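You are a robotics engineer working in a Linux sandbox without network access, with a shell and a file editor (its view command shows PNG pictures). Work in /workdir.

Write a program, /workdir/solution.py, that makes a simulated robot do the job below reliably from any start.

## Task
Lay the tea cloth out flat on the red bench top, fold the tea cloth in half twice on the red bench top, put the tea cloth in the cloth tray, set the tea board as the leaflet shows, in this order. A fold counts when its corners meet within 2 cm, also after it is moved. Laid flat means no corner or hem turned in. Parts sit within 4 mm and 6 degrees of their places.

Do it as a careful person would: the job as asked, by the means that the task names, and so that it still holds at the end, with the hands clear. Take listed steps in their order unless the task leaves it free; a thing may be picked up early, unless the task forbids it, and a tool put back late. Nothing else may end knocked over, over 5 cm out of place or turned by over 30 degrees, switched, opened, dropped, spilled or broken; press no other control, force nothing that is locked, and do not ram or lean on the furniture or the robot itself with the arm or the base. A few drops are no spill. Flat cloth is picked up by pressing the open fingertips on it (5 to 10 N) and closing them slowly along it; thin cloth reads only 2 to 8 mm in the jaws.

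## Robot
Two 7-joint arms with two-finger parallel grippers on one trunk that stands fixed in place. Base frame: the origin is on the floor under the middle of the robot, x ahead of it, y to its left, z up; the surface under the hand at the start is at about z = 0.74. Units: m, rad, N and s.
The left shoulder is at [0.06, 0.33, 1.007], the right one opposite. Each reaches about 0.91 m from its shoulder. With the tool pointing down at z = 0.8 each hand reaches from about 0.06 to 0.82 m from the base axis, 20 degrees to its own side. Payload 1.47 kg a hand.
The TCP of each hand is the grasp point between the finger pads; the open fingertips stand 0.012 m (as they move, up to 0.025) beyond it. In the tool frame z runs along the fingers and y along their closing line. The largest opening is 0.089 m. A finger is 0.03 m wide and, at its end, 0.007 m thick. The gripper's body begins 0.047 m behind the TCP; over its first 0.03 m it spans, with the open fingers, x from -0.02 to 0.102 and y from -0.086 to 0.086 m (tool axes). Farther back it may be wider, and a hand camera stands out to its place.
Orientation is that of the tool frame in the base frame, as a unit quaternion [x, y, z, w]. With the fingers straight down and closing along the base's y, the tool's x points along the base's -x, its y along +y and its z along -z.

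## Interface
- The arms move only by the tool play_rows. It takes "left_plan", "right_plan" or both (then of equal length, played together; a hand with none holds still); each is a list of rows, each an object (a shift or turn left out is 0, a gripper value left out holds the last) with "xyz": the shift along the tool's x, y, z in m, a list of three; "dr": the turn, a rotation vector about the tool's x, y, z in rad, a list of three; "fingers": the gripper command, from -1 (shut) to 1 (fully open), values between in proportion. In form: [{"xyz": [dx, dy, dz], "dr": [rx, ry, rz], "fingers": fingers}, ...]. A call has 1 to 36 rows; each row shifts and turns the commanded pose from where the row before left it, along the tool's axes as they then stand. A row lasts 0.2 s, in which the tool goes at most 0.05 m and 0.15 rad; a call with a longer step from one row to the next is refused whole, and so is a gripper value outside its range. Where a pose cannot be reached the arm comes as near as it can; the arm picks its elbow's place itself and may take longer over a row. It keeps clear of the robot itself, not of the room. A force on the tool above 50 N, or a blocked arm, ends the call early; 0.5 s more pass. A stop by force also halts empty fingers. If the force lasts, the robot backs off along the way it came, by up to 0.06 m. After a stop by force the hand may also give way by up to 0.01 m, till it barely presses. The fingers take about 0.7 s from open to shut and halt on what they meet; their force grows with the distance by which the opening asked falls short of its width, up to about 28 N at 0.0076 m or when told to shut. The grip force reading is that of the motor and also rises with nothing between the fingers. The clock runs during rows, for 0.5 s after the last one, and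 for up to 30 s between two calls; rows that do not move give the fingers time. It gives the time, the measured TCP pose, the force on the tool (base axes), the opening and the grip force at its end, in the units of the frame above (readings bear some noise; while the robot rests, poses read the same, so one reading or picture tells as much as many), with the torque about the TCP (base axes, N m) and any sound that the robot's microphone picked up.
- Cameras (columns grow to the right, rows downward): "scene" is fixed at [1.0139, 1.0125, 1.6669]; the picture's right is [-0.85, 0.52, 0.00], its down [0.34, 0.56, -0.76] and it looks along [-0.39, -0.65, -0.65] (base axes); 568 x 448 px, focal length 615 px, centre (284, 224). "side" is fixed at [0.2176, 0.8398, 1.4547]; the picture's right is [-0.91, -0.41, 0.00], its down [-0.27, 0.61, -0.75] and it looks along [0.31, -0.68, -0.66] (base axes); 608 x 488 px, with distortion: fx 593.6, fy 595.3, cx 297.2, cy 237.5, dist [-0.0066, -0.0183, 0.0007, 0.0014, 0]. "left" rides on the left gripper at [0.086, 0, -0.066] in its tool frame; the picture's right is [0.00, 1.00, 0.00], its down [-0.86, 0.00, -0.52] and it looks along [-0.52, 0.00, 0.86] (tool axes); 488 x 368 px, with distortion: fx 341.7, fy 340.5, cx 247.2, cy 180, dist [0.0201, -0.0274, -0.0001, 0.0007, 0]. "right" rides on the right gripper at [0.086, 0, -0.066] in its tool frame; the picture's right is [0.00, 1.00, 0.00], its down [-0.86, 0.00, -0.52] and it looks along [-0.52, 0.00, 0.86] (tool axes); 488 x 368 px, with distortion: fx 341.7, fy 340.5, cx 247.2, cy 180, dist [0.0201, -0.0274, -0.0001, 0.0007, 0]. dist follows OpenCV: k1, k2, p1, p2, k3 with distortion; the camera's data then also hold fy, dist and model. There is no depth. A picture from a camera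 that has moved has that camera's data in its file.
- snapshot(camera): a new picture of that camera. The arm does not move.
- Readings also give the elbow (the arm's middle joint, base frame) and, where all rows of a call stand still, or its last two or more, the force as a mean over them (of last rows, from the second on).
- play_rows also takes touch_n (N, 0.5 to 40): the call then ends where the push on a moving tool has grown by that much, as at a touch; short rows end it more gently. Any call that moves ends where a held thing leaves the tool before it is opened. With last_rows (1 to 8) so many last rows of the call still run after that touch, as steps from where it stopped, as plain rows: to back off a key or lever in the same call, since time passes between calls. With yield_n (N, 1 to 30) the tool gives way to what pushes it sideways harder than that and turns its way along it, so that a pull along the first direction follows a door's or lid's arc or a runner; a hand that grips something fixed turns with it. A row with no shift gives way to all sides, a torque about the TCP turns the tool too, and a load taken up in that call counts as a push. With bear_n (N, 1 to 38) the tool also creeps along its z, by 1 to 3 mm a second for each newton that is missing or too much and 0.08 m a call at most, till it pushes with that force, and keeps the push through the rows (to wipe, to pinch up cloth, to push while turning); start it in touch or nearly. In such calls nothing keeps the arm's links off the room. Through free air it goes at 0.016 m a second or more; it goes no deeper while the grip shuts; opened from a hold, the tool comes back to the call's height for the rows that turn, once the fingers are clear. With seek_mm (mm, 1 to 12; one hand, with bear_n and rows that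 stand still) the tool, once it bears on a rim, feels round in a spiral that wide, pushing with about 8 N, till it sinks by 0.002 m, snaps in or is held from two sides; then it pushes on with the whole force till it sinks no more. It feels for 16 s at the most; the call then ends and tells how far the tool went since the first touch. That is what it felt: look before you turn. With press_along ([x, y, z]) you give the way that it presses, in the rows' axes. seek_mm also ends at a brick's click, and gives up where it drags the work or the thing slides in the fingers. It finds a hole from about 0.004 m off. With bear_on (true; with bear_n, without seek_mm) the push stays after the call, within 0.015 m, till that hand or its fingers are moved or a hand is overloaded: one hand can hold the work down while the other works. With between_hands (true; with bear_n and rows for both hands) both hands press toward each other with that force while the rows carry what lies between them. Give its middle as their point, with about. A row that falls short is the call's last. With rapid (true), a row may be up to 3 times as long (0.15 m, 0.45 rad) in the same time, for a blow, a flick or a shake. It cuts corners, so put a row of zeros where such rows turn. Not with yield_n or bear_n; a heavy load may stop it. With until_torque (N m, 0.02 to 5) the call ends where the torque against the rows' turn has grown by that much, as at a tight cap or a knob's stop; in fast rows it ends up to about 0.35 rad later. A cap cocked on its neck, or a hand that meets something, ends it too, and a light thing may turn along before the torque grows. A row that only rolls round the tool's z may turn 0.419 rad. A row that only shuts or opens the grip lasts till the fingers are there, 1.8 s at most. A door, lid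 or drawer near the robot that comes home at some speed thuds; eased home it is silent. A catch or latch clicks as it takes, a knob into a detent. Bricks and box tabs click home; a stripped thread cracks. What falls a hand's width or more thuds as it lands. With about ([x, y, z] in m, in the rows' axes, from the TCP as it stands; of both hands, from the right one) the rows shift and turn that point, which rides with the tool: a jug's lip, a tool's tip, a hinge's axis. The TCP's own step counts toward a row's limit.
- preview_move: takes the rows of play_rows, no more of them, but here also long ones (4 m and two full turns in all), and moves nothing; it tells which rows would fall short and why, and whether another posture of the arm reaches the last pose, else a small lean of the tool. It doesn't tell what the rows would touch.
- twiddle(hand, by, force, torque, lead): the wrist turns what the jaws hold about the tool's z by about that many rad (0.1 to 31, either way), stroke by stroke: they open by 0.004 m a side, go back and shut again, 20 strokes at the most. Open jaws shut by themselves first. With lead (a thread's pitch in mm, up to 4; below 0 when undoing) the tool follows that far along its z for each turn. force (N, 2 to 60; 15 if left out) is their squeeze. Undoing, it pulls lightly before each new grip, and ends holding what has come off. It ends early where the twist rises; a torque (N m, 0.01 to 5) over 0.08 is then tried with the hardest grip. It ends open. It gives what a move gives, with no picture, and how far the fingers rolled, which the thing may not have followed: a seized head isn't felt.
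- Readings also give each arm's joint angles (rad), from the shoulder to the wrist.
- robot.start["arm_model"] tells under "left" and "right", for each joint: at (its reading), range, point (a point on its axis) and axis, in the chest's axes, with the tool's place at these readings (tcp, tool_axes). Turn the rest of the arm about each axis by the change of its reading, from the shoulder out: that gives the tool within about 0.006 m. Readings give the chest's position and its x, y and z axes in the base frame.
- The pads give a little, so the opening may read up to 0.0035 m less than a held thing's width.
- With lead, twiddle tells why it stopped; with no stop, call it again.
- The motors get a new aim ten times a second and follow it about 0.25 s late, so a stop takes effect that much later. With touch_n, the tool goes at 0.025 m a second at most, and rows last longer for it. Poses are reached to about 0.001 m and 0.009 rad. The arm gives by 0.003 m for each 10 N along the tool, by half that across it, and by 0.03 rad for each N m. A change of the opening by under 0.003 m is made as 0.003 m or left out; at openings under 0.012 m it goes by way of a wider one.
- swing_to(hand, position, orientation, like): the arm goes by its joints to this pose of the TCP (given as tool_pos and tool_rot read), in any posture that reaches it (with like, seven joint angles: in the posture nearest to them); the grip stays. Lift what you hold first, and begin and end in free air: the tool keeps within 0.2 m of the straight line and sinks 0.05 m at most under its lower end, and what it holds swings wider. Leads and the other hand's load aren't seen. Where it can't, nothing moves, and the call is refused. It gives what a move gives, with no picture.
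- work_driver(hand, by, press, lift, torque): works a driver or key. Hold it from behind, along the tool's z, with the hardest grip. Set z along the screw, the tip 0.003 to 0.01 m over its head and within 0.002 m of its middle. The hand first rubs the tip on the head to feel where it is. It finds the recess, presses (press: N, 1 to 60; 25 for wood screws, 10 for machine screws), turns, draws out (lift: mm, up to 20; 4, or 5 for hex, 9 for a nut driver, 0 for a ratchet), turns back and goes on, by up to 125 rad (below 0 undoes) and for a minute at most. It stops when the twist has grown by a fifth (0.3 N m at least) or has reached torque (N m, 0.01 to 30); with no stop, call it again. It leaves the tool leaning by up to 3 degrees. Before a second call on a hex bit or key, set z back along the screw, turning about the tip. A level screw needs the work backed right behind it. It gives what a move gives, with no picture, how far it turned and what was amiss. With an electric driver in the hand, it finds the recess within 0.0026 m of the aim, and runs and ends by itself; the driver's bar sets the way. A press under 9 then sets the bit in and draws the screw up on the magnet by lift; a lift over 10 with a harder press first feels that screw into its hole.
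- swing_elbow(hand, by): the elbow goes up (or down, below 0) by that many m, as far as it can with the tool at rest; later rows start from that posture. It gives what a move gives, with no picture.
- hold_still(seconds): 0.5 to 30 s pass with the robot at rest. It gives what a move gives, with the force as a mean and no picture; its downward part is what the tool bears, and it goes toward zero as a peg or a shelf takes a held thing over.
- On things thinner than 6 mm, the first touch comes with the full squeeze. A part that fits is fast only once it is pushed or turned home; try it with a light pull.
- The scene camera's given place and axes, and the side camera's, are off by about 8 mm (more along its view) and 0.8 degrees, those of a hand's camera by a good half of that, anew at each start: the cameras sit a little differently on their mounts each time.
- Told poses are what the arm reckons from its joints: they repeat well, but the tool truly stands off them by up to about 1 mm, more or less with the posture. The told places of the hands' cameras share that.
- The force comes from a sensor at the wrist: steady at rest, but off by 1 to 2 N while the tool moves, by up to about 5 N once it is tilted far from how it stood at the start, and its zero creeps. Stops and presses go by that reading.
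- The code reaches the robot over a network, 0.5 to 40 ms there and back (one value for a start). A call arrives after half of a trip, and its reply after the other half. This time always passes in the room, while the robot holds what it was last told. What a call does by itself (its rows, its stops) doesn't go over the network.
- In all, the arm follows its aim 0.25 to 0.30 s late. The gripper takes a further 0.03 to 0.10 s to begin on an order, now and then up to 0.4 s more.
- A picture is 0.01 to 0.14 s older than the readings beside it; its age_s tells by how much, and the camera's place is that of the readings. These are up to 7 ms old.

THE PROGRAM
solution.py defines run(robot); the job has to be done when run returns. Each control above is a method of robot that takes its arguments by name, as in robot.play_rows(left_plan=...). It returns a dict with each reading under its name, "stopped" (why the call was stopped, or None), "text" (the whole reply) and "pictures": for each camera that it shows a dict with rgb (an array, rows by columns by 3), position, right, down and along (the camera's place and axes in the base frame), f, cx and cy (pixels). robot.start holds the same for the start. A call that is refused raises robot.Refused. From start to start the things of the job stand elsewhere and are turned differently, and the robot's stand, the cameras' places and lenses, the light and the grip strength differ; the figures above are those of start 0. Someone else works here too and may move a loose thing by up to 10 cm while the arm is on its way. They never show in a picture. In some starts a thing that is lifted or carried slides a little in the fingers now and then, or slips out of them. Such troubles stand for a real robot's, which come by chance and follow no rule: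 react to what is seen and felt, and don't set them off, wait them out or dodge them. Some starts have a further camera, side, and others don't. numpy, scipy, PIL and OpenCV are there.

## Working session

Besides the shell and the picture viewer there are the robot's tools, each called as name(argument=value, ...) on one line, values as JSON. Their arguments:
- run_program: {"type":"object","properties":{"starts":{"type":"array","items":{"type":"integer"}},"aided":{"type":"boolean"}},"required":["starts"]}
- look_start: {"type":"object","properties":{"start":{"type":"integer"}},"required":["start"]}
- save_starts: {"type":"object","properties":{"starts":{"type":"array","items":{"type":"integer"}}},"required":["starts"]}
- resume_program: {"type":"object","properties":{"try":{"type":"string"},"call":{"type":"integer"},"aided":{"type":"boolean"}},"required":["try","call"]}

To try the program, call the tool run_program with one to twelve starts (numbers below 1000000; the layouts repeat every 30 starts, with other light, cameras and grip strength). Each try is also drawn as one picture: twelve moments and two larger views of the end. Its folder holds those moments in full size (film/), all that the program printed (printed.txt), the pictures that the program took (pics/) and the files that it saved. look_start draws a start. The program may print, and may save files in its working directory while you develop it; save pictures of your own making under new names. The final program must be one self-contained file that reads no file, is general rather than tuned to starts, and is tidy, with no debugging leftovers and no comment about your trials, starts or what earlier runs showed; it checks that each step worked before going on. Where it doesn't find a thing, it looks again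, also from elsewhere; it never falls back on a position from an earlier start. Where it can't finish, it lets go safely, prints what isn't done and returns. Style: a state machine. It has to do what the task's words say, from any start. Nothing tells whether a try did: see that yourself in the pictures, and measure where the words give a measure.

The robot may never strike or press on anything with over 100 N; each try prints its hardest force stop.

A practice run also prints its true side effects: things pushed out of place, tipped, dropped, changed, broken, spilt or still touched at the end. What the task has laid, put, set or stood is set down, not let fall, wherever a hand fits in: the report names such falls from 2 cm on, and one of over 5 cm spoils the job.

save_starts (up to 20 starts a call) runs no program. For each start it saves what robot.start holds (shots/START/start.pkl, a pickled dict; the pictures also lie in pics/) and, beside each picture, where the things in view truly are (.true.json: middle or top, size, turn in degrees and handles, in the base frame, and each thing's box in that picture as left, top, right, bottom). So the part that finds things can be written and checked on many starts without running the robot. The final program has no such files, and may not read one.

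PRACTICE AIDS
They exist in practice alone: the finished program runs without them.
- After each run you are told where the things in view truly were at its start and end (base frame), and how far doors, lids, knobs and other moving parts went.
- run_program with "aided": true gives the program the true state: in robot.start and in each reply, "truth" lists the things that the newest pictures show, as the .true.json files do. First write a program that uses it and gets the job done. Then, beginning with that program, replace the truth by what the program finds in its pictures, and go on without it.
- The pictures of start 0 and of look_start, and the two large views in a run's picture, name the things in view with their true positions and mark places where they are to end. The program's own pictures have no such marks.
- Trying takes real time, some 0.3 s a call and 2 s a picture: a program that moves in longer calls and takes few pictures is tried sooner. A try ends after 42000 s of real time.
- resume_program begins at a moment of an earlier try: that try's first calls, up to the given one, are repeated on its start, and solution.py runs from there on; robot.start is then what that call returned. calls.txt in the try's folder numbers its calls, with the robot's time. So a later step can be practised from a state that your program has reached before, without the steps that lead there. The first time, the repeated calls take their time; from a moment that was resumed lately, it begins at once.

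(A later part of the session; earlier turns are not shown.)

```bash
cd /workdir; cat dev/m_cloth.py | sed -n 520,861p
```

```text
            return
        places = bench.zone + np.mgrid[-0.1:0.11:0.02, -0.2:0.21:0.02].reshape(2, -1).T
        room = np.min([bench.surroundings(places)[0].min(-1), bench.inset(places), norm(places - sight.centre)], axis=0)
        self.put_down(self.take_up(sight, 0), places[np.argmax(room)], 0)

    def tow(self, sight, tried):
        """Slides the cloth away from a blunt corner or a short side, so that what is turned under rolls out.
        It favours ways that were not tried lately, and returns the one it took, or None."""
        middle = sight.quad.mean(0)
        blunt = np.clip((sight.cuts - 0.006) / 0.012, 0, 1.5)
        short = np.clip((CLOTH_SIDE - norm(sight.middles - np.roll(sight.middles, 2, 0))) / 0.02, 0, 1.5)
        options = []
        for start, need in zip([*sight.quad, *sight.middles], [*blunt, *(short + 0.4 * (blunt + np.roll(blunt, 1)))]):
            way, off = unit(middle - start), sight.centre - self.bench.zone
            ways, run = self.slide_way(sight, sight.inner, way, np.sqrt(max(TOW_RANGE ** 2 - (off @ across(way)) ** 2, 0)) - off @ way)
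            if run > 0.05:
                options.append(((need + 0.4) * min(run, 0.11) / (1 + 3 * sum(max(way @ old - 0.5, 0) * 2 for old in tried)), way, ways, run))
        if not options:
            return None
        _, way, ways, run = max(options, key=lambda option: option[0])
        dbg(log, "tow", way, run, list(ways), "blunt", blunt, "short", short)
        self.drag(ways, 0.03)
        return way

    def pair_ways(self, tracks):
        """The cost and each hand's poses for pressing on the cloth along its track, turning with the line between the hands."""
        def way(hand, offset):
            poses = []
            for at, line in zip(tracks[hand], tracks[OTHER[hand]] - tracks[hand]):
                yaw, lean = angle_of(line) + offset, np.interp(norm(line), [0.1, 0.14, 0.17, 0.26], [0.45, 0.3, 0.3, 0.01]) * unit(line)
                lean = tips_at(hand, at, 0, yaw, lean + 0.6 * splay(hand, unit(line)))[4:]
                poses.append(tips_at(hand, at + 0.027 * lean, 0.003, yaw, lean))
            twists = np.unwrap([twist(hand, pose, pose[3]) for pose in poses])
            return (0.3 * abs(offset) + 10 * max(abs(twists).max() - 2.6, 0) + 5 * max(norm(poses[0][4:]) - 0.5, 0)
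                    + 1000 * max(0.012 - self.bench.gaps(poses, 0.014).min(), 0)), np.array(poses)

        options = []
        for pair in product(*[sorted((way(hand, offset) for offset in np.linspace(-2, 2, 9)), key=lambda option: option[0])[:4] for hand in HANDS]):
            costs, ways = zip(*pair)
            gap = min(arm_gap(dict(zip(HANDS, poses))) for poses in zip(*ways))
            options.append((sum(costs) + 300 * max(-gap, 0), dict(zip(HANDS, ways))))
        return min(options, key=lambda option: option[0])

    def draw_ways(self, leader, corner, spot, body):
        """The cost and the poses for drawing a hem straight and square to the robot, with one hand at its corner.
        The other follows at a spot of the hem as far as there is room, so that what is rolled under behind it comes out."""
        bench, outward = self.bench, np.array([0, SIDE[leader]])
        turn = wrap(angle_of(outward) - angle_of(corner - spot))
        front = across(outward) * np.sign(across(corner - spot) @ (spot - body))
        wanted = spot + 0.07 * outward + front * max((corner - spot) @ front, -0.015)
        shares = np.linspace(0, 1, 7)
        spans = np.maximum(np.interp(shares, [0, 0.4, 1], [0, 0.19, 0.22]), norm(corner - spot))
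        ends = bench.zone + np.mgrid[-0.11:0.12:0.02, -0.2:0.21:0.02].reshape(2, -1).T
        ahead = ends + (spans[-1] + 0.03) * outward
        free = (bench.surroundings(ahead)[0].min(1) > 0.04) & (bench.inset(ahead) > 0) & ((ahead - bench.zone) @ outward < 0.29)
        track = np.linspace(spot, ends[np.argmin(norm((ends - wanted) * [0.7, 1]) + ~free)], len(shares))
        lines = [span * turned(unit(corner - spot), share * turn) for share, span in zip(shares, spans)]
        cost, ways = self.pair_ways({OTHER[leader]: track, leader: track + lines})
        return cost + 0.5 * abs(turn) + (front[0] < 0), ways

    def scrape_ways(self, sight, tuck, leader):
        """The cost and the poses for sliding a tuck out over the bench's edge and back, and how far that leaves the cloth turned.
        An edge of no depth is only turned to the front."""
        bench, side = self.bench, SIDE[leader]
        depth = min(np.clip(tuck.depth, 0.02, 0.07), np.ptp(sight.edge @ tuck.outward) - 0.21)
        offsets = sight.inner - sight.centre
        front = offsets[np.argmin(norm(sight.inner - tuck.at + (depth + 0.032) * tuck.outward))]
        aside = side * across(tuck.outward)
        back = offsets[np.argmin(offsets @ tuck.outward + 0.5 * abs(offsets @ aside - max(front @ aside, 0) - 0.03))]
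        turn = side * PI / 2 + wrap(side * PI / 2 - angle_of(tuck.outward))
        square = turn - wrap(4 * (sight.weave + turn - 0.4 * side)) / 4 - 0.4 * side
        stages = np.linspace(np.r_[sight.centre, 0], np.r_[bench.zone, turn], int(abs(turn) / 0.3) + 2)
        if tuck.depth:
            out, home = [bench.near + 0.017 - turned(front, turn)[0], bench.zone[1], turn], bench.zone + [0.02 + depth / 2, 0]
            stages = np.vstack([stages, out, np.linspace(np.r_[home, turn], np.r_[home, square], 4)])
        cost, ways = self.pair_ways({hand: np.array([stage[:2] + turned(offset, stage[2]) for stage in stages])
                                     for hand, offset in ((leader, front), (OTHER[leader], back))})
        return cost + 0.5 * abs(turn), ways, stages[-1, 2]

    def scrape(self, sight, tried):
        """Lets the bench's edge open what is turned under, or first turns it within reach. Returns the ways tried, as they face afterwards."""
        worst = sight.tucks(tried)[0]
        aside = across(worst.outward) * np.sign(worst.outward[1])
        for tuck in (worst, Tuck(sight.centre + aside * 0.15, aside, 0), Tuck(sight.centre - aside * 0.15, -aside, 0)):
            cost, ways, turn = min((self.scrape_ways(sight, tuck, leader) for leader in HANDS), key=lambda option: option[0])
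            dbg(log, "scrape %.1f depth %.3f cost %.2f turn %.2f" % (angle_of(tuck.outward), tuck.depth, cost, turn))
            if cost < 6:
                self.drag(ways, 0.014)
                return [turned(way, turn) for way in tried + [tuck.outward] * (tuck is worst)]
        return tried + [worst.outward]

    def draw_hem(self, sight, skip):
        """Presses on both ends of a hem and draws it straight, skipping so many of the likelier ones. Returns whether it had room."""
        pairs = sight.slack_hems()[:4]
        pairs = dbg(pick_pairs, self, sight, pairs, skip)
        for pair in pairs[skip:] + pairs[:skip]:
            cost, ways = min((self.draw_ways(leader, *pair, sight.centre) for leader in HANDS), key=lambda option: option[0])
            dbg(log, "draw cost %.2f" % cost)
            if cost < 5:
                self.drag(ways, 0.014)
                return True
        return False

    def lay_by(self, hem, trail):
        """How hard it is to pinch both ends of a hem and to square it to the robot, so that the cloth trails along x; and how."""
        ends = dict(zip(HANDS, hem[::trail]))
        apart = ends["left"][0] - ends["right"][0]
        turn, pleat = wrap(PI / 2 - angle_of(apart)), PLEAT if norm(apart) > 0.268 else SMALL_PLEAT
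        grips = {}
        for hand, (at, way) in ends.items():
            place = at + 0.007 * way + trail * SIDE[hand] * HEM_INSET * across(way)
            grips[hand] = place, way, self.grip_yaw(hand, place, way, turn)
        strain = self.strain({hand: place + pleat * way for hand, (place, way, _) in grips.items()}, {hand: grips[hand][2] for hand in HANDS}, True)
        return 0.5 * abs(turn) + strain + 9 * (abs(turn) > 2.2), Lay(grips, pleat, trail, angle_of(across(hem[0][1])))

    def hem_grips(self, sight, trails=(1, -1), trailed=()):
        """The ways to lay the cloth anew by a hem that both hands can take. On a cloth that is nearly flat,
        those come first that let its faults trail over the bench's edge, and sides that have not trailed yet."""
        found, sides = [], sight.straight_sides() if sight.open_share() > 0.75 else []
        for hem in sides or sight.whole_hems():
            inward, options = across(hem[0][1]), []
            for trail in trails:
                cost, lay = self.lay_by(hem, trail)
                if cost < 2.5 and sides:
                    tries = sum(heading(old.bearing) @ inward > 0.7 and old.trail <= trail for old in trailed)
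                    fault = sight.blunt_towards(inward) + min(sight.short_towards(inward), not tries)
                    options.append((cost + 2 * (trail > 0) + 2 * tries - 300 * fault, lay))
                elif cost < 2.5:
                    options.append((cost + 3 * len(found), lay))
            if options:
                found.append(min(options, key=lambda option: option[0]))
        dbg(log, "hems", [(round(c, 1), round(l.bearing, 1), l.trail) for c, l in found])
        return [lay for _, lay in sorted(found, key=lambda option: option[0])]

    def lay_anew(self, lay):
        """Takes the cloth by both ends of a hem and lays it out again. After a miss it gathers wide pleats."""
        pleat, self.missed = PLEAT if self.missed else lay.pleat, True
        self.pinch(lay.grips, pleat, splayed=True)
        self.missed = False
        self.lay_pair(lay.trail)
        self.unpinch(HANDS, pleat)
        self.retire(HANDS)

    def pull_apart(self, tips, cuts):
        """Holds the cloth down near the blunter of two opposite corners and draws out the other one."""
        arms = self.arms
        insets = 0.035 + np.minimum(2 * np.maximum(cuts - 0.005, 0), 0.12)
        insets[np.argmin(cuts)] += 0.008
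        options = []
        for order in ((0, 1), (1, 0)):
            ends = dict(zip(HANDS, order))
            outward = {hand: unit(tips[end] - tips[1 - end]) for hand, end in ends.items()}
            places = {hand: tips[end] - insets[end] * outward[hand] for hand, end in ends.items()}
            yaws = {hand: self.grip_yaw(hand, places[hand], outward[hand]) for hand in HANDS}
            options.append((self.strain(places, yaws) - outward["left"][1], ends, outward, places, yaws))
        cost, ends, outward, places, yaws = min(options, key=lambda option: option[0])
        if cost > 1.5:
            return
        arms.cross({hand: [tips_at(hand, places[hand], z, yaws[hand]) for z in (0.1, 0.025)] for hand in HANDS}, width=0)
        for hand in HANDS:
            arms.shift([hand], [0, 0, -0.033], step=0.005, touch_n=2)
        drawer = next(hand for hand in HANDS if ends[hand] == np.argmin(cuts))
        pull = np.clip(0.426 - norm(tips[0] - tips[1]), 0.007, 0.06)
        count = int(pull / 0.006) + 1
        arms.nudge({hand: [np.zeros(3)] + [np.r_[outward[hand] * pull / count * (hand == drawer), 0]] * count for hand in HANDS}, bear_n=4)
        dbg(st, arms, "pulled %.3f" % pull)
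        self.lift_off(HANDS)

    def smooth(self, sight):
        """Draws out both diagonals, the one with the blunter corner last."""
        for i in sorted((0, 1), key=lambda i: sight.cuts[i::2].max()):
            self.pull_apart(sight.tips[i::2], sight.cuts[i::2])


class Strip:
    """The once-folded cloth. Places on it are given from its right loose corner: along the hems, and back to the fold."""

    def __init__(self, corners):
        self.corners, self.along = corners, unit(corners[1] - corners[0])
        self.back = -across(self.along)

    def at(self, a, b):
        return self.corners[0] + a * self.along + b * self.back

    def holding(self, a, b, high, lean):
        """The pose in which the right hand keeps the short side square, with its fingers leaning along the hems."""
        slanted = rotation(np.r_[0, 0, 0, angle_of(-self.back), -0.33 * self.back])
        return tips_at("right", self.at(a, b), high, *attitude(Rot.from_rotvec(np.r_[lean * self.back, 0]).as_matrix() @ slanted))


class Folder(Cloth):
    """Folds the flat cloth and puts it away."""

    def fold_first(self, sight):
        """Lifts the middle line at both hems and lays the halves down together, keeping hold of it.
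        Returns where the loose corners should lie."""
        arms = self.arms
        ends = {hand: sight.middles[np.argmax(SIDE[hand] * sight.middles[:, 1])] for hand in HANDS}
        line = unit(ends["left"] - ends["right"])
        ends = {hand: ends[hand] - SIDE[hand] * 0.012 * line for hand in HANDS}
        way, todo = across(line), HANDS
        for aside in (0, 0.003, -0.003):
            self.pinch({hand: (ends[hand] + way * (aside - 0.0235), way, angle_of(-SIDE[hand] * line)) for hand in todo}, 0.04, 0, 0.01)
            todo = [hand for hand in todo if arms.width(hand) > 0.005]
            if not todo:
                break
            self.unpinch(todo, 0.04, 0)
        else:
            raise Trouble("the middle line does not come up cleanly")
        half = np.array([0, norm(ends["left"] - ends["right"]) / 2])
        track = lay_track(0.137, np.clip(self.bench.fold[0] - 0.41, 0.03, 0.06))
        ways = {}
        for hand in HANDS:
            lay = [tips_at(hand, self.bench.fold + SIDE[hand] * half - [far, 0], max(high, 0.02), -SIDE[hand] * PI / 2,
                           [-0.8 * (1 - (high - 0.01) / track[0][1]), 0]) for far, high in track]
            ways[hand] = [tips_at(hand, arms.tip(hand), 0.19, arms.pose(hand)[3]), lay[0] + [0, 0, 0.03, 0, 0, 0], *lay]
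        arms.move({hand: way[:3] for hand, way in ways.items()}, step=0.03)
        arms.wait(0.5)
        arms.move({hand: way[3:] for hand, way in ways.items()}, step=0.02)
        return self.bench.fold + np.array([[-0.129, -CLOTH_SIDE / 2], [-0.129, CLOTH_SIDE / 2]])

    def loose_corners(self, expected):
        """The loose corners at the right and the left end of the once-folded cloth."""
        corners = self.look("left", expected.mean(0) + [0.04, 0], 0.42).corners
        found = np.array([min([corner.at for corner in corners] + [place + 1], key=lambda at: norm(at - place)) for place in expected])
        dbg(log, "loose", found, "off", (found - expected) * 1000)
        if norm(found - expected).max() > 0.04:
            raise Trouble("the first fold is not clean")
        return found

    def take_side(self, corners):
        """The left hand raises the fold, so that the right can take the short side by its faces."""
        arms = self.arms
        self.slip_off("left", 0.016, tips_at("left", arms.tip("left") + [0.02, 0, 0], 0.12, -PI / 2))
        strip = Strip(self.loose_corners(corners))
        along, back, at = strip.along, strip.back, strip.at

        def ridge(a, b, high, lean=0.4):
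            return tips_at("left", at(a, b), high, angle_of(-along), -0.5 * along - lean * back)

        def side(a, high=0.026):
            return pose_at("right", above(at(a, 0.077), high), angle_of(-back) + 1.2, 1.1 * along, tip_length(SIDE_OPENING))

        arms.move({"left": ridge(0.117, 0.135, 0.14)}, width=0.045)
        arms.move({"right": tips_at("right", at(0.024, 0.107), 0.06, angle_of(along), -0.5 * back), "left": ridge(0.117, 0.135, 0.1)}, step=0.02)
        arms.move({"left": ridge(0.085, 0.11, 0.025)}, step=0.015)
        arms.grip(["left"], 0)
        dbg(st, arms, "ridge", ["left"])
        if not self.holds("left"):
            raise Trouble("the fold was missed")
        self.slip_off("right", 0.016, tips_at("right", at(-0.05, 0.13), 0.13, angle_of(along) + 0.3, 0.3 * along - 0.2 * back), side(-0.04, 0.1))
        arms.move({"left": ridge(0.091, 0.09, 0.068)}, step=0.015)
        for depth in (0.036, 0.045):
            arms.move({"right": side(-0.035, 0.04)}, width=SIDE_OPENING)
            dbg(side_shot, arms, "right", "raised")
            arms.move({"right": [side(-0.015), side(depth)]}, step=0.01)
            dbg(side_shot, arms, "right", "in")
            arms.grip(["right"], 0)
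            dbg(st, arms, "side", ["right"])
            dbg(side_shot, arms, "right", "shut")
            if 0.0018 < arms.width("right") < 0.005:
                break
            arms.grip(["right"], SIDE_OPENING)
            arms.move({"right": side(-0.015)}, step=0.01, rapid=False)
        else:
            raise Trouble("the short side was not taken whole")
        arms.move({"right": strip.holding(depth - 0.005, 0.055, 0.026, 0.7), "left": ridge(0.077, 0.122, 0.018, 0.6)}, step=0.01)
        self.slip_off("left", 0.02, ridge(0.177, 0.14, 0.15, 0))
        arms.shift(["right"], np.r_[-0.015 * along, 0], step=0.01)
        return strip.corners

    def fold_second(self, corners):
        """Turns over the short side that the right hand holds. Returns the middle of the folded cloth."""
        arms, strip = self.arms, Strip(self.loose_corners(corners))
        chord, length = strip.back @ (arms.tip("right")[:2] - strip.corners[0]), norm(strip.corners[1] - strip.corners[0])
        outside = norm(arms.tip("right")[:2] - strip.at(length, chord))
        dbg(log, "chord %.3f tip to far end %.3f length %.3f" % (chord, outside, length))
        dbg(side_shot, arms, "right", "flat")
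        arms.park(["left"])
        end = length - FLAP_IN_JAWS @ [CLOTH_SIDE - outside, length - outside, 1]
        dbg(log, "flap end %.4f" % end)
        arms.move({"right": [strip.holding(end - to_go, chord + b, high, lean) for to_go, b, high, lean in FLAP_TRACK]}, step=0.02)
        dbg(scene_spread, arms, "held")
        self.slip_off("right", 0.02, tips_at("right", strip.at(end + 0.04, chord + 0.02), 0.11, angle_of(-strip.back)))
        self.retire(["right"])
        return strip.at(0.75 * length, CLOTH_SIDE / 4)

    def check(self, at, bearing, tray=None):
        """Looks whether the cloth lies cleanly folded, in doubt twice. Returns the verdict and the sight."""
        for distance in (0.35, 0.3):
            sight = self.look("left", at, distance, 0.013 if tray else 0.008, tray)
            dbg(log, "notch %.3f" % sight.corner_gap(bearing))
            if sight.is_folded(bearing) and not (tray and tray.distance(sight.edge).max() > 0.008):
                return True, sight
        return False, sight

    def pat_corners(self, sight):
        """Brushes the loose corners outward and presses them down."""
        arms = self.arms
        corner = sight.quad[np.argmax(sight.quad @ [-1, 1])]
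        inward = unit(sight.centre - corner)
        yaw = self.grip_yaw("left", corner, inward)
        arms.move({"left": [tips_at("left", corner + far * inward, high, yaw) for far, high in ((0.055, 0.1), (0.055, 0.018), (0.018, 0.016))]}, width=0)
        arms.shift(["left"], [0, 0, -0.02], step=0.004, touch_n=3)
        arms.nudge({"left": [np.zeros(3)] * 10}, bear_n=6)
        self.lift_off(["left"])

    def squeeze_edge(self, edge, way, yaw):
        """Takes all layers at an edge, with one finger on them and the other on the bench. Returns how far in it holds."""
        arms = self.arms
        for depth in (0.043, 0.05, 0.038):
            width = depth + 0.008
            middle = edge + way * (depth - width / 2)
            arms.move({"left": [pose_at("left", above(middle, z), yaw, 0.1 * way, tip_length(width)) for z in (0.08, 0.035)]}, width=width)
            arms.shift(["left"], [0, 0, BENCH_Z - 0.008 - arms.tip("left")[2]], step=0.005, touch_n=3)
            self.inward["left"] = rotation(arms.pose("left")).T @ np.r_[way, 0]
            self.slide_jaws(["left"], np.r_[np.arange(width, 0.0125, -0.004), 0], 1, 7)
            dbg(st, arms, "shut", ["left"])
            arms.shift(["left"], [0, 0, 0.015], step=0.0075)
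            dbg(st, arms, "edge", ["left"])
            if 0.0028 < arms.width("left") < 0.011:
                return depth
            self.unpinch(["left"], width, 1, 0.004)
        raise Trouble("the grip does not hold all layers")

    def stow(self, edge, places, yaws):
        """Takes the folded cloth by the edge of its first fold and draws it over the bench and the tray's rim."""
        arms = self.arms
        ways = np.c_[np.cos(yaws), np.sin(yaws)]
        arms.move({"left": tips_at("left", edge, 0.14, yaws[0] + PI / 2)})
        depth = self.squeeze_edge(edge, -ways[0], yaws[0] + PI / 2)
        spots = places + ((arms.tip("left")[:2] - places[0]) @ ways[0]) * ways
        to_go = np.r_[np.cumsum(norm(np.diff(spots, axis=0))[::-1])[::-1], 0]
        heights = np.interp(to_go, [0, 0.03, 0.08, 0.2, 0.28], [0.016, 0.04, 0.06, 0.06, 0.02])
        leans = np.interp(heights, [0.016, 0.06], [-0.1, 0.6])[:, None] * ways
        poses = [tips_at("left", *stage) for stage in zip(spots, heights, yaws + PI / 2, leans)]
        dbg(log, "stow q", np.array(arms.last["left_joint angles"][:3]))
        try:
            arms.move({"left": poses[1:]}, step=0.02)
        finally:
            dbg(log, "in tray q", np.array(arms.last["left_joint angles"][:3]))
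            self.unpinch(["left"], depth + 0.004, 1, 0.009)
```

```bash
cd /workdir; cat dev/m_geo.py dev/m_arm.py
```

```text
PI = np.pi
HANDS = ("left", "right")
OTHER = {"left": "right", "right": "left"}
SIDE = {"left": 1.0, "right": -1.0}
SHOULDER = {"left": np.array([0.06, 0.33, 1.007]), "right": np.array([0.06, -0.33, 1.007])}
BENCH_Z = 0.74
OPEN = 0.089
UPPER_ARM, FOREARM = 0.298, 0.351
CAMERA_AT = np.array([0.086, 0.0, -0.066])
CAMERA_AXES = np.array([[0, 1, 0], [-0.855, 0, -0.518], [-0.518, 0, 0.855]]).T
CAMERA_TILT = 0.545
HAND_BALLS = np.array([  # x, y, z in the tool frame and radius
    [0, 0, 0.005, 0.022], [0, 0.03, -0.055, 0.04], [0, -0.03, -0.055, 0.04], [0, 0, -0.11, 0.058],
    [-0.03, 0, -0.11, 0.035], [0.088, 0, -0.072, 0.03], [0, 0, -0.18, 0.05], [0, 0, -0.25, 0.06]])


class Trouble(Exception):
    """A step did not come out as it should."""


def wrap(angle):
    return (angle + PI) % (2 * PI) - PI


def norm(v):
    return np.linalg.norm(v, axis=-1)


def unit(v):
    return np.asarray(v, float) / max(norm(v), 1e-12)


def heading(angle):
    return np.array([np.cos(angle), np.sin(angle)])


def angle_of(v):
    return float(np.arctan2(v[1], v[0]))


def across(v):
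    return np.array([-v[1], v[0]])


def turned(v, angle):
    return np.asarray(v, float) @ np.array([heading(angle), across(heading(angle))])


def above(xy, height):
    return np.array([xy[0], xy[1], BENCH_Z + height])


def tip_length(width):
    """How far the fingertips stand beyond the TCP at an opening."""
    return np.sqrt(0.055 ** 2 - (width / 2 - 0.009) ** 2) - 0.030


def finger_command(width):
    return float(np.clip(2 * width / OPEN - 1, -1, 1))


# A pose is [x, y, z, yaw, lean x, lean y]. The hand's camera looks along the yaw, the
# jaws close across it, and the lean is the way in which the fingers tip from straight down.

def rotation(pose):
    lean = Rot.from_rotvec([pose[5], -pose[4], 0]).as_matrix()
    return lean @ Rot.from_euler("z", pose[3]).as_matrix() @ np.diag([-1.0, 1.0, -1.0])


def attitude(R):
    """The yaw and the lean of a tool that is turned so."""
    lean = unit(R[:2, 2]) * np.arctan2(norm(R[:2, 2]), -R[2, 2])
    return angle_of(-(Rot.from_rotvec([lean[1], -lean[0], 0]).as_matrix().T @ R)[:, 0]), lean


def easy_yaw(hand, point):
    """The yaw at which the last joint stands in the middle of its range."""
    return angle_of(point[:2] - SHOULDER[hand][:2]) + PI


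def twist(hand, point, yaw):
    return wrap(yaw - easy_yaw(hand, point))


def flange_of(hand, pose):
    """Where the last joint is, seen from the shoulder."""
    return pose[:3] - 0.2467 * rotation(pose)[:, 2] - SHOULDER[hand]


def wrist_distance(hand, pose):
    z, flange = rotation(pose)[:, 2], flange_of(hand, pose)
    return norm(flange - 0.076 * unit(flange - z * (flange @ z)))


def reach(hand, xy):
    return norm(np.asarray(xy)[..., :2] - SHOULDER[hand][:2])


def pose_at(hand, point, yaw, lean=(0, 0), beyond=0.0):
    """The pose with the spot `beyond` the TCP at a point, leaning outward if the reach needs it."""
    point = np.asarray(point, float)
    outward = unit(point[:2] - SHOULDER[hand][:2])
    for extra in np.arange(0, 0.9, 0.01):
        pose = np.r_[point, yaw, np.add(lean, extra * outward)]
        pose[:3] -= beyond * rotation(pose)[:, 2]
        if wrist_distance(hand, pose) < 0.636:
            break
    return pose


def view_pose(target, distance, yaw, tilt=CAMERA_TILT, hand=None):
    """The pose that aims a hand's camera at a target. The full tilt looks straight down; with
    the hand named, it looks as much aslant as keeps the wrist in reach and away from the shoulder."""
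    outward = unit(target[:2] - SHOULDER[hand][:2]) if hand else 0
    for extra in sorted(np.arange(-0.6, 0.9, 0.02), key=abs):
        pose = np.r_[0, 0, 0, yaw, extra * outward - tilt * heading(yaw)]
        pose[:3] = target - rotation(pose) @ (CAMERA_AT + distance * CAMERA_AXES[:, 2])
        if not hand or wrist_distance(hand, pose) < 0.63 and norm(flange_of(hand, pose)[:2]) > 0.28:
            break
    return pose


def hand_shape(width):
    """Balls that cover the hand at an opening: x, y, z in the tool frame and radius."""
    finger = [(x, y, z, radius) for x in (-0.01, 0, 0.01)
              for y, z, radius in ((0.0035, tip_length(width) - 0.004, 0.005), (0.005, 0.003, 0.006), (0.009, -0.018, 0.009))]
    finger += [(0, 0.018, -0.042, 0.017), (0, 0.02, -0.065, 0.022)]
    return np.array([(x, side * (width / 2 + y), z, radius) for x, y, z, radius in finger for side in (-1, 1)]
                    + [(0, 0, -0.085, 0.038), (0.05, 0, -0.073, 0.025), (0.085, 0, -0.073, 0.026), (0, 0, -0.13, 0.06), (0, 0, -0.2, 0.06)])


def placed(poses, shape):
    return np.array([pose[:3] + shape[:, :3] @ rotation(pose).T for pose in poses])


def arm_balls(hand, pose, elbow=None):
    """The centres and radii of balls that cover an arm. An elbow that isn't given points upward."""
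    R, shoulder = rotation(pose), SHOULDER[hand]
    centres = pose[:3] + HAND_BALLS[:, :3] @ R.T
    inward = unit(shoulder - centres[-1])
    wrist = centres[-1] + 0.076 * unit(inward - R[:, 2] * (inward @ R[:, 2]))
    if elbow is None:
        way, length = unit(wrist - shoulder), norm(wrist - shoulder)
        along = np.clip((UPPER_ARM ** 2 - FOREARM ** 2 + length ** 2) / (2 * length), -UPPER_ARM, UPPER_ARM)
        elbow = shoulder + along * way + np.sqrt(UPPER_ARM ** 2 - along ** 2) * unit([0, 0, 1] - way * way[2])
    links = np.vstack([np.linspace(wrist, elbow, 7), np.linspace(elbow, shoulder, 5)[1:]])
    return np.vstack([centres, links]), np.r_[HAND_BALLS[:, 3], np.full(len(links), 0.062)]


def arm_gap(poses):
    """The room between the two arms."""
    (a, ra), (b, rb) = (arm_balls(hand, poses[hand]) for hand in HANDS)
    return (norm(a[:, None] - b[None]) - ra[:, None] - rb[None]).min()
HOME = {"left": np.array([0.44, 0.45, 1.1, PI, 0, 0]), "right": np.array([0.5, -0.27, 1.1, PI, 0, 0])}


def row_between(start, end):
    back = rotation(start).T
    return {"xyz": (back @ (end - start)[:3]).tolist(), "dr": Rot.from_matrix(back @ rotation(end)).as_rotvec().tolist()}


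class Arms:
    """Moves both arms through lists of poses and keeps the last readings."""

    def __init__(self, robot):
        self.robot = robot
        self.last = robot.start
        self.mounts = {hand: np.zeros(6) for hand in HANDS}
        self.rest = {"left": pose_at("left", [0.42, 0.58, 1.08], PI), "right": pose_at("right", [0.5, -0.35, 1.08], PI)}

    def pose(self, hand):
        yaw, lean = attitude(Rot.from_quat(self.last[hand + "_tool_rot"]).as_matrix())
        return np.r_[self.last[hand + "_tool_pos"], yaw, lean]

    def width(self, hand):
        return self.last[hand + "_width"]

    def tip(self, hand):
        pose = self.pose(hand)
        return pose[:3] + tip_length(self.width(hand)) * rotation(pose)[:, 2]

    def call(self, control, **arguments):
        try:
            self.last = control(**arguments)
        except self.robot.Refused as refusal:
            raise Trouble("a call was refused: %s" % refusal) from None
        return self.last["stopped"]

    def play(self, plans, **options):
        return self.call(self.robot.play_rows, **{hand + "_plan": rows for hand, rows in plans.items()}, **options)

    def tracks(self, ways, step=0.045, turn=0.13):
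        """Cuts ways into steps. Close to the bench, a hand sinks slowly, so that it meets nothing hard at speed."""
        stages = np.array([np.vstack([self.pose(hand), way]) for hand, way in ways.items()])
        stages[..., 3] = [[easy_yaw(hand, p) + twist(hand, p, p[3]) for p in own] for hand, own in zip(ways, stages)]
        legs = np.diff(stages, axis=1)
        sinks = -legs[..., 2] * (stages[:, 1:, 2] < BENCH_Z + 0.07)
        counts = np.ceil(np.max([norm(legs[..., :3]) / step, norm(legs[..., 3:]) / turn, sinks / 0.01], axis=(0, 1)) + 1e-6).astype(int)
        return {hand: np.vstack([own[:1]] + [np.linspace(own[i], own[i + 1], n + 1)[1:] for i, n in enumerate(counts)])
                for hand, own in zip(ways, stages)}

    def move(self, ways, step=0.045, turn=0.13, width=None, **options):
        """Takes each hand through its poses. Returns why it stopped if options allow a stop."""
        ways = {hand: np.array([pose_at(hand, p[:3], p[3], p[4:]) for p in np.atleast_2d(way)]) for hand, way in ways.items()}
        if step <= 0.005:
            self.wait(0.5)
        plans = {hand: [row_between(*pair) for pair in zip(poses, poses[1:])] for hand, poses in self.tracks(ways, step, turn).items()}
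        if width is not None:
            for rows in plans.values():
                rows[0]["fingers"] = finger_command(width)
        for first in range(0, len(next(iter(plans.values()))), 36):
            stopped = self.play({hand: rows[first:first + 36] for hand, rows in plans.items()}, **options)
            if stopped and options:
                return stopped
            if stopped:
                raise Trouble("a move was stopped: " + str(stopped))
        for hand, way in ways.items():
            if norm(self.pose(hand)[:3] - way[-1, :3]) > (0.04 if "bear_n" in options else 0.015):
                dbg(log, "SHORT", hand, way[-1], self.pose(hand), self.last[hand + "_joint angles"])
                raise Trouble("the %s hand fell short" % hand)
        return None

    def cross(self, ways, **options):
        """Takes hands through free air. They turn only while they are well apart, and go one after the other if that leaves more room."""
        def apart(poses, hand):
            return poses[hand] + [0, SIDE[hand] * np.clip((0.34 - poses["left"][1] + poses["right"][1]) / len(ways), 0, 0.12), 0, 0, 0, 0]

        def room(order):
            return round(min(0.01, *(arm_gap(dict(zip(order, poses))) for poses in zip(*self.tracks(order).values()))), 2)

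        here = {hand: self.pose(hand) for hand in HANDS}
        there = {**here, **{hand: way[0] for hand, way in ways.items()}}
        wide = {hand: [apart(here, hand), apart(there, hand)] for hand in ways}
        orders = [wide] + [{first: wide[first] + wide[first][1:], second: wide[second][:1] + wide[second]} for first, second in permutations(ways, 2)]
        orders = [{hand: [*order[hand], *way] for hand, way in ways.items()} for order in orders]
        self.move(max(orders, key=room) if len(ways) > 1 else orders[0], **options)

    def shift(self, hands, by, **options):
        return self.move({hand: self.pose(hand) + np.r_[by, 0, 0, 0] for hand in hands}, **options)

    def nudge(self, steps, **options):
        """Shifts each hand by its steps from where it was last told to be, as while it presses on something."""
        return self.play({hand: [{"xyz": (rotation(self.pose(hand)).T @ step).tolist()} for step in own]
                          for hand, own in steps.items()}, **options)

    def grip(self, hands, width):
        self.play({hand: [{"fingers": finger_command(width)}] for hand in hands})

    def wait(self, seconds):
        self.call(self.robot.hold_still, seconds=seconds)

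    def swing(self, hand, pose):
        """Goes to a pose by the joints, into the posture with the elbow up and the wrist untwisted."""
        bearing = easy_yaw(hand, pose) - PI
        like = [-SIDE[hand] * bearing, -0.3, 0, 2.0, 0, 1.4, 0]
        self.call(self.robot.swing_to, hand=hand, position=pose[:3].tolist(), like=like,
                  orientation=Rot.from_matrix(rotation(pose)).as_quat().tolist())

    def askew(self, hand):
        """Whether an elbow has wandered aside, or the upper arm has wound up against the first joint."""
        pan, _, roll = self.last[hand + "_joint angles"][:3]
        return abs(roll) > 0.5 or abs(pan - roll) > 1.0 or self.last[hand + "_elbow"][2] < SHOULDER[hand][2] + 0.2

    def halfway(self, hand):
        """A pose on the way to the place of rest that keeps the wrist away from the shoulder."""
        pose = self.pose(hand)
        middle = (pose + self.rest[hand]) / 2
        middle[:2] += unit(middle[:2] - SHOULDER[hand][:2]) * max(0.44 - reach(hand, middle), 0)
        middle[3] = easy_yaw(hand, middle) + (twist(hand, pose, pose[3]) + twist(hand, self.rest[hand], PI)) / 2
        return middle

    def park(self, hands):
        """Takes hands that are in free air to their places of rest, and brings back their elbows.
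        The right elbow comes back first, as a wall may stand on its side."""
        ways = {hand: [self.halfway(hand), self.rest[hand]] for hand in hands
                if norm(self.pose(hand)[:3] - self.rest[hand][:3]) > 0.01 and not (hand == "right" and self.askew(hand))}
        if ways:
            self.cross(ways)
        for hand in filter(self.askew, hands):
            dbg(log, "straighten", hand, np.array(self.last[hand + "_joint angles"][:3]), self.pose(hand)[:3])
            if hand == "right" and arm_gap({hand: HOME[hand], "left": self.pose("left")}) > 0.1:
                self.swing(hand, HOME[hand])
                self.move({hand: self.rest[hand]})
            else:
                self.swing(hand, self.rest[hand])

    def untangle(self):
        """Frees arms that have run into each other or to the end of a joint."""
        for hand in 2 * HANDS:
            with suppress(Trouble):
                self.shift([hand], [0, 0, 0.05], step=0.02, rapid=False)
            with suppress(Trouble):
                self.shift([hand], 0.1 * unit(HOME[hand][:3] - self.pose(hand)[:3]), step=0.02, rapid=False)
        for hand in 2 * HANDS:
            with suppress(Trouble):
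                self.swing(hand, HOME[hand])

    def view(self, hand, settle=0.5):
        self.wait(settle)
        self.shot = self.robot.snapshot(camera=hand)
        view = View(self.shot["pictures"][hand], self.width(hand), self.mounts[hand])
        view.hide(*arm_balls(OTHER[hand], self.pose(OTHER[hand]), np.array(self.last[OTHER[hand] + "_elbow"])))
        return view
```

```bash
cd /workdir; cat dev/m_job.py; cat dev/x_dbg.py; cat dev/e30.py dev/e42.py
```

```text
class Job:
    """The state machine. Each state is a method that returns the name of the next one."""

    STEPS = ("lay the cloth flat", "fold the cloth twice", "put the cloth in the tray", "set the tea board")
    STATES = {  # how often a state may be entered, and the state that follows if it goes wrong
        "wake": (3, "wake"), "clear": (30, "survey"), "survey": (20, "survey"), "shift_heap": (4, "survey"),
        "judge": (250, "survey"), "slide_heap": (30, "judge"), "draw_hem": (40, "judge"), "lay_anew": (40, "judge"),
        "tow": (70, "judge"), "scrape": (50, "judge"), "smooth": (50, "judge"), "shake_out": (16, "judge"),
        "fold": (7, "judge"), "stow": (9, "survey"), "judge_tray": (10, "survey"), "set_board": (50, "survey")}
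    MEANS = {  # from how large a share of the cloth on which means are tried in turn, while none gets it further
        0.8: "smooth scrape smooth scrape smooth scrape smooth scrape smooth lay_anew " * 3,
        0.6: "lay_anew scrape tow lay_anew scrape tow lay_anew draw_hem lay_anew",
        0.0: "lay_anew draw_hem lay_anew draw_hem lay_anew draw_hem lay_anew"}

    def __init__(self, robot):
        self.arms = Arms(robot)
        self.bench = Bench(self.arms)
        self.parts = Parts(self.arms, self.bench)
        self.spreader = Spreader(self.arms, self.bench)
        self.folder = Folder(self.arms, self.bench)
        self.done, self.tries = 0, Counter()
        self.cloth_at = self.sight = None
        self.start_afresh(0.0)

    def start_afresh(self, share):
        """Forgets which means were tried, as the cloth lies in a new way."""
        self.best_share, self.lately, self.towed = share, Counter(), []
        if share < 0.6:
            self.trailed = []

    def work(self):
        state = "wake"
        state = dbg(restore, self, state)
        while state:
            dbg(enter, self, state)
            most, fallback = self.STATES[state]
            self.tries[state] += 1
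            self.lately[state] += 1
            if self.tries[state] > most:
                break
            try:
                state = getattr(self, state)()
            except (Trouble, ValueError, IndexError) as trouble:
                print("%s: %s" % (state, trouble))
                dbg(trouble_log, self, trouble)
                self.let_go()
                state = fallback
        self.let_go()
        if self.done < len(self.STEPS):
            print("Not done: " + ", ".join(self.STEPS[self.done:]))

    def let_go(self):
        """Frees both hands and takes them to their places of rest."""
        for _ in range(3):
            try:
                if self.bench.zone is not None:
                    self.spreader.let_go()
                self.arms.park(HANDS)
                return
            except Trouble as trouble:
                dbg(log, "TROUBLE in let_go", trouble)
                print("letting go: %s" % trouble)
                self.arms.untangle()

    def wake(self):
        for hand in HANDS:
            self.arms.swing(hand, HOME[hand])
        self.bench.survey()
        self.bench.calibrate()
        self.bench.choose_zone()
        dbg(log, "zone", self.bench.zone, "near", self.bench.near, "far", self.bench.far, "parts", len(self.bench.loose))
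        return "clear"

    def survey(self):
        self.bench.survey()
        return "set_board" if self.done >= 3 else "clear"

    def clear(self):
        """Moves one part out of the way of the cloth."""
        bench, folded = self.bench, self.done == 2

        def cost(places):
            hindrance = bench.hindrance(places, folded, 0.012)
            return (norm(places - part.at) + 0.4 * (reach("left", places) > 0.68) + 9 * (bench.tray.distance(places) < 0.1)
                    + np.where(hindrance < bench.hindrance(part.at, folded) - 0.5, 10 * hindrance, np.inf))

        blocking = sorted((part for part in bench.loose if bench.hindrance(part.at, folded) > folded), key=lambda part: bench.hindrance(part.at, folded))
        may_shift = not folded and self.tries["shift_heap"] < 3
        covered = may_shift and bench.covered()
        for part in () if covered else blocking:
            if self.parts.move_aside(part, cost):
                return "clear"
        for hand in HANDS:
            self.parts.retire(hand)
        self.cloth_at = bench.heap_middle()
        if self.cloth_at is None:
            return "judge_tray"
        bench.clutter &= ~bench.heap
        hidden = len(bench.loose) < len(SEATS) and not self.tries["judge"] and not self.tries["shift_heap"]
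        stuck = may_shift and any(bench.off_zone(part.at) < -0.04 for part in blocking)
        return "shift_heap" if covered or hidden or stuck else "judge"

    def shift_heap(self):
        """Takes the cloth off parts that it hides or hems in."""
        sight = self.spreader.look("left", self.cloth_at, 0.45)
        self.arms.park(["left"])
        self.spreader.shift_heap(sight)
        return "survey"

    def judge(self):
        """Looks how the cloth lies, and picks the means to get it flat."""
        sight = self.sight = self.spreader.look("left", self.cloth_at, 0.53)
        self.arms.park(["left"])
        self.cloth_at, share = sight.centre, sight.open_share()
        if sight.is_stack():
            return "stow" if self.done == 2 else "shake_out"
        if not self.best_share - 0.2 < share < self.best_share + 0.03:
            self.start_afresh(share)
        if norm(sight.centre - self.cloth_place()) > (0.045 if share < 0.33 else 0.15 if share < 0.6 else 0.105) and self.lately["slide_heap"] < 2:
            return "slide_heap"
        self.done = int(sight.is_flat())
        if self.done:
            return "fold" if share > 0.99 or self.lately["smooth"] > 1 else "smooth"
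        sharp = share > 0.8 and sight.cuts.max() < BLUNT and self.lately["smooth"] < 2
        barred = {"smooth": sight.cuts.max() > 0.07, "scrape": sharp or not sight.tucks([]),
                  "lay_anew": not self.spreader.hem_grips(sight)}
        due = Counter()
        for state in next(means for least, means in self.MEANS.items() if share > least).split():
            due[state] += 1
            if self.lately[state] < due[state] and not barred.get(state):
                return state
        return "shake_out"

    def cloth_place(self):
        """Where the cloth should lie: a heap to one side, so that there is room to draw it out."""
        return self.bench.zone + np.array([-0.01, 0.08]) * (self.sight.open_share() < 0.33)

    def slide_heap(self):
        if self.spreader.slide_heap(self.sight, self.cloth_place()):
            self.cloth_at = self.bench.zone
        return "judge"

    def draw_hem(self):
        if self.spreader.draw_hem(self.sight, self.lately["draw_hem"] - 1):
            self.cloth_at = self.bench.zone
        return "judge"

    def tow(self):
        way = self.spreader.tow(self.sight, self.towed)
        if way is not None:
            self.towed.append(way)
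            self.cloth_at = self.bench.zone
        return "judge"

    def scrape(self):
        """Uses the bench's edge, unless the robot's stand leaves no drop behind it."""
        if self.bench.near < 0.2:
            return "tow"
        self.cloth_at, self.trailed = self.bench.zone, []
        self.towed = self.spreader.scrape(self.sight, self.towed)
        return "judge"

    def shake_out(self):
        """Lifts the cloth by one spot, each time by another, and lays it down loosely for a new beginning."""
        self.start_afresh(0.0)
        self.done, self.cloth_at = 0, self.sight.centre
        hand = self.spreader.take_up(self.sight, 2.4 * self.tries["shake_out"])
        self.cloth_at = self.bench.zone
        self.spreader.put_down(hand, self.bench.zone, 0.17)
        return "judge"

    def lay_anew(self):
        self.cloth_at = self.bench.zone
        options = self.spreader.hem_grips(self.sight, trailed=self.trailed)
        lay = options[0 if self.sight.open_share() > 0.75 else (self.lately["lay_anew"] - 1) % len(options)]
        self.trailed = self.trailed[-4:] + [lay]
        self.spreader.lay_anew(lay)
        turn = np.arccos(lay.trail) - lay.bearing
        self.trailed = [old._replace(bearing=old.bearing + turn) for old in self.trailed]
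        return "judge"

    def smooth(self):
        self.spreader.smooth(self.sight)
        return "judge"

    def fold(self):
        self.start_afresh(0.0)
        self.cloth_at = self.folder.fold_second(self.folder.take_side(self.folder.fold_first(self.sight)))
        self.folder.pat_corners(self.folder.look("left", self.cloth_at, 0.35, 0.008))
        if not self.folder.check(self.cloth_at, 0)[0]:
            raise Trouble("the folds are not clean")
        self.done = 2
        return "stow"

    def stow(self):
        """Draws the folded cloth into the tray, unless a part has to be moved out of its way first."""
        bench = self.bench
        bench.find_tray()
        sight = self.folder.look("left", self.cloth_at, 0.35, 0.008)
        self.cloth_at = sight.centre
        if not sight.is_stack():
            raise Trouble("the folds are not clean")
        tail, edge = sight.middles[np.argsort(sight.middles[:, 0])[[0, -1]]]
        bench.track = bench.tow_track(tail, angle_of(edge - tail), 10)
        self.arms.park(["left"])
        if self.lately["stow"] == 1 and any(bench.off_track(part.at) < -0.02 for part in bench.loose):
            return "survey"
        self.folder.stow(edge, *bench.track)
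        return "judge_tray"

    def judge_tray(self):
        """Looks whether the cloth lies in the tray with its corners together; if not, it is taken out again."""
        self.bench.find_tray()
        clean, self.sight = self.folder.check(self.bench.tray.centre, self.bench.track[1][-1], self.bench.tray)
        self.arms.park(["left"])
        if self.done < 2:
            return "shake_out"
        self.done = 3 if clean else 0
        return "survey"

    def set_board(self):
        """Checks the board, and brings the next part of the leaflet nearer to it or sets it."""
        bench = self.bench
        view = self.parts.review_board()
        seat = next((seat for seat in SEATS if seat not in bench.seated), None)
        if seat is None:
            self.done = 4
            return None
        bench.loose = [part for part in bench.loose if not part.base]
        bench.loose += self.parts.strays(view, seat)
        parts = sorted((part for part in bench.loose if part.kind is seat.kind), key=lambda part: (-part.base, norm(part.at - bench.board.centre)))
        if not parts:
            raise Trouble("the %s is not in view" % seat.kind.name)
        if not self.parts.bring_near(parts[0], seat):
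            self.parts.seat(parts[0], seat)
        return "set_board"
NAME = {'tasting cup': 'cup', 'brewing pot': 'pot', 'tea strainer': 'strainer', 'pot lid': 'lid', 'leaf caddy': 'caddy'}
def dbg(f, *args): return f(*args)
def save_o(im):
    save_o.n += 1; cv2.imwrite('o%02d.png' % save_o.n, im)
save_o.n = 0
def cl(a):
    t = truth(a.shot, 'tea cloth')
    if t: log('   cloth', np.array(t[0]['own_corners']).tolist(), 'open', t[0]['lies_open'], 'top', t[0]['top_z'])
    return np.array(t[0]['own_corners']) if t else None
def st(a, tag, hs=HANDS):
    l = a.last
    log('  ', tag, *[f"| {h[0]} {a.tip(h)} w{l[h+'_width']}" for h in hs], (l['stopped'] or '')[:20])
def scene(a):
    a.shot = a.robot.snapshot(camera='scene'); return cl(a)
def true_part(a, kind, at):
    T = [t for t in a.shot.get('truth', []) if NAME.get(t['name']) == kind.name]
    return min(T, key=lambda t: norm(np.array(t['centre'][:2]) - at)) if T else None
def part_error(a, part, tag, fresh=False):
    if fresh: save_o(a.view('left' if a.pose('left')[2] < 1 else 'right').rgb[..., ::-1])
    t = true_part(a, part.kind, part.at)
    if not fresh and (not t or norm(part.at - t['centre'][:2]) < 0.002): return
    log(' ', part.kind.name, part.at, tag, t and (np.round(1000 * (part.at - t['centre'][:2]), 1), t['tilt'], t['foot_top_z']), 't', a.last['time'])
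def held_error(a, part, at):
    v = a.view('left'); t = true_part(a, part.kind, at); save_o(v.rgb[..., ::-1])
    pickle.dump((v.__dict__, part.kind.name, at, a.pose('left'), a.shot.get('truth')), open('held%02d.pkl' % save_o.n, 'wb'))
    log('   held', t and (np.round(1000 * (t['centre'][:2] - at), 1), t['tilt'], t['foot_top_z']), 'q', np.round(a.last['left_joint angles'], 1))
def show_sight(self, v, s, G):
    a = self.arms; t = truth(a.shot, 'tea cloth'); C = np.array(t[0]['own_corners']) if t else None
    pickle.dump((v.__dict__, G.low, t), open('sight%02d.pkl' % (save_o.n + 1), 'wb'))
    im = v.plan(G, BENCH_Z + 0.002)[0][::-1, ::-1, ::-1].copy()
    def px(p): return tuple(np.round(np.array(G.shape) - 1 - (p[:2] - G.low) / G.cell).astype(int)[::-1].tolist())
    for k in s.corners:
        for e, l in k.hems: cv2.line(im, px(k.at), px(k.at + e * l), (0, 255, 0) if k.skew < 0.22 else (255, 128, 0), 1)
    if C is not None:
        for k, q in enumerate(C): cv2.circle(im, px(q), 4, (0, 255, 255), 1); cv2.putText(im, str(k), px(q + 0.005), 0, 0.5, (0, 255, 255), 1)
        t = truth(a.shot, 'tea cloth')[0]
        cv2.putText(im, 'open %.2f top %.3f A %.2f' % (t['lies_open'], t['top_z'], s.area / .295 ** 2), (5, 390), 0, 0.6, (0, 255, 255), 1)
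    mm = lambda x: np.round(1000 * np.asarray(x)).astype(int)
    save_o(im); log('  o%d' % save_o.n, 'sides', mm(s.sides), 'area %.3f' % (s.area / .295 ** 2), 'cuts', mm(s.cuts), 'dent', mm(s.dent()), 'true', C is not None and (t['lies_open'], mm(norm(C - np.roll(C, 1, 0))), mm(norm(C[:2] - C[2:]))))
    if C is not None and norm(C - C[0]).max() < 0.08: spread(a, '     ')
def pick_pairs(self, sight, pairs, skip):
    t = truth(self.arms.shot, 'tea cloth') if hasattr(self.arms, 'shot') else None
    if not t: return pairs
    C = np.array(t[0]['own_corners'])[:, :2]
    log('pairs', skip, [['%d/%d' % (np.argmin(norm(C - c)), 1000 * norm(C - c).min()) for c in p] for p in pairs])
    return pairs
def stow_depth(d): return d
def fold_path(path, length): return path
def variant():
    f = '/workdir/dev/variant.txt'; n = int(open(f).read())
    if 'runs' in os.getcwd(): open(f, 'w').write(str(n + 1))
    log('variant', n); return n
def spread(a, tag=''):
    t = truth(a.shot, 'tea cloth')
    if not t: return log(tag, 'not seen')
    C = np.array(t[0]['own_corners']); D = C[:, None] - C[None]
    log(tag, 'max2d %.0f max3d %.0f' % (1000 * norm(D[..., :2]).max(), 1000 * norm(D).max()), np.round(1000 * (C - [*C.mean(0)[:2], .74])).astype(int).tolist(), 'top', t[0]['top_z'])
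def side_shot(a, h, tag=''):
    v = a.view(h); spread(a, tag); save_o(cv2.resize(v.rgb[:300, 60:428, ::-1], (400, 326)))
def top_shot(a, h, p, tag='', d=0.3):
    a.move({h: view_pose(above(p, 0), d, PI, hand=h)}, width=OPEN); v = a.view(h); spread(a, tag)
    G = Grid(np.asarray(p) - 0.13, np.asarray(p) + 0.13, 0.0008); im = v.plan(G, BENCH_Z + 0.005)[0][::-1, ::-1, ::-1].copy()
    for t in truth(a.shot, 'tea cloth'):
        for k, q in enumerate(np.array(t['own_corners'])):
            q = v.ground(v.project(q), BENCH_Z + 0.005); px = tuple(np.round(np.array(G.shape) - 1 - (q[:2] - G.low) / G.cell).astype(int)[::-1].tolist())
            cv2.circle(im, px, 2, (0, 255, 255), -1); cv2.putText(im, str(k), (px[0] + 3, px[1] - 3), 0, 0.4, (0, 255, 255), 1)
    save_o(im); return v
def scene_spread(a, tag):
    a.shot = a.robot.snapshot(camera='scene'); spread(a, tag)
def trouble_log(job, e):
    a = job.arms; log('TROUBLE', e, a.pose('left')[:3], a.pose('right')[:3], 'call', a.robot.n)
    if not isinstance(e, Trouble):
        import traceback; log(traceback.format_exc()[-700:])
def save_board(P, v):
    pickle.dump((v.__dict__, tuple(P.bench.board), P.arms.shot.get('truth')), open('board%02d.pkl' % len(P.bench.seated), 'wb'))
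class Counted:
    """Counts the calls, so that the log names resume points."""
    def __init__(self, robot): self.robot, self.start, self.Refused, self.n = robot, robot.start, robot.Refused, 0
    def __getattr__(self, name):
        def call(**k):
            self.n += 1
            r = getattr(self.robot, name)(**k)
            if 'right_elbow' in r and r['right_elbow'][1] < -0.47: log('ELBOW', self.n, np.array(r['right_elbow']), np.array(r['right_joint angles'][:3]), np.array(r['right_tool_pos']))
            return r
        return call
def flat_state(x):
    if isinstance(x, Part): return ('Part', x.kind.name, x.at, x.base)
    if isinstance(x, Box): return ('Box',) + tuple(x)
    if isinstance(x, list): return [flat_state(y) for y in x]
    if isinstance(x, dict): return {SEATS.index(k): flat_state(y) for k, y in x.items()}
    return x
def full_state(x):
    if isinstance(x, list): return [full_state(y) for y in x]
    if isinstance(x, dict): return {SEATS[k]: full_state(y) for k, y in x.items()}
    if isinstance(x, tuple) and not isinstance(x[0], str): return x
    if isinstance(x, tuple) and x[0] == 'Part': return Part([k for k in KINDS if k.name == x[1]][0], *x[2:])
    if isinstance(x, tuple) and x[0] == 'Box': return Box(*x[1:])
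    return x
def enter(job, state):
    import time
    a = job.arms; log('>', state, 'call', a.robot.n, 't', a.last['time'], 'wall', int(time.time() - enter.t0))
    keep = {k: v for k, v in job.__dict__.items() if isinstance(v, (str, int, float, np.ndarray, dict))}
    pickle.dump((state, a.robot.n, a.mounts, a.rest, {k: flat_state(v) for k, v in job.bench.__dict__.items() if k != 'arms'}, keep), open('state%.1f.pkl' % a.last['time'], 'wb'))
    if job.done >= globals().get('STOP_DONE', 9) or state in STOP_AT or a.last['time'] - enter.__dict__.setdefault('s0', a.last['time']) > CAP: raise SystemExit
import time, glob
enter.t0 = time.time(); log('clock', time.strftime('%H:%M:%S'))
def restore(job, state):
    t = job.arms.last['time']
    if t < 1: return state
    F = sorted(glob.glob('/workdir/runs/*_start%d/state*.pkl' % START), key=lambda f: (round(abs(float(f.split('state')[-1][:-4]) - t), 1), f))
    state, job.arms.robot.n, job.arms.mounts, job.arms.rest, B, keep = pickle.load(open(F[0], 'rb')); log('restored', F[0], t)
    job.bench.__dict__.update({k: full_state(v) for k, v in B.items()}); job.__dict__.update(keep); job.tries = Counter(take_up=1); job.lately = Counter(); job.bench.seated = job.bench.seated or {}; job.bench.__dict__.setdefault('track', job.bench.tow_track(job.bench.fold + [-0.129, 0.074], 0, 1))
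    global STOP_AT; STOP_AT = RESUMED_STOP; globals().get('on_resume', id)(job)
    return RESUME.get(state, state)
def run(robot):
    try: Job(Counted(robot)).work()
    except SystemExit: pass
    except Exception:
        import traceback; log(traceback.format_exc()[-900:])
def stow_profile(to_go, h, l): return h, l
def stow_moves(self, poses, to_go): self.arms.move({'left': poses[1:]}, step=0.02)
def right_shot(a, p, tag, yaw=1.0, d=0.3):
    a.move({'right': view_pose(above(p, 0.01), d, yaw, -0.45, 'right')}, width=OPEN); v = a.view('right'); spread(a, tag)
    c = v.project(above(p, 0.01)).astype(int).clip([130, 100], [358, 268]); save_o(cv2.resize(v.rgb[c[1] - 100:c[1] + 100, c[0] - 130:c[0] + 130, ::-1], (520, 400), interpolation=cv2.INTER_CUBIC))
def tow_sides(b): return range(4)

def stroke_force(f): return f
STOP_AT, RESUME, CAP, CORNER_SHOTS, RESUMED_STOP = (), {'fold': 'judge'}, 2500, False, ()
STOP_AT, RESUME, CAP, CORNER_SHOTS, RESUMED_STOP, STOP_DONE = (), {'fold': 'judge'}, 1500, False, ('take_up',), 3
```

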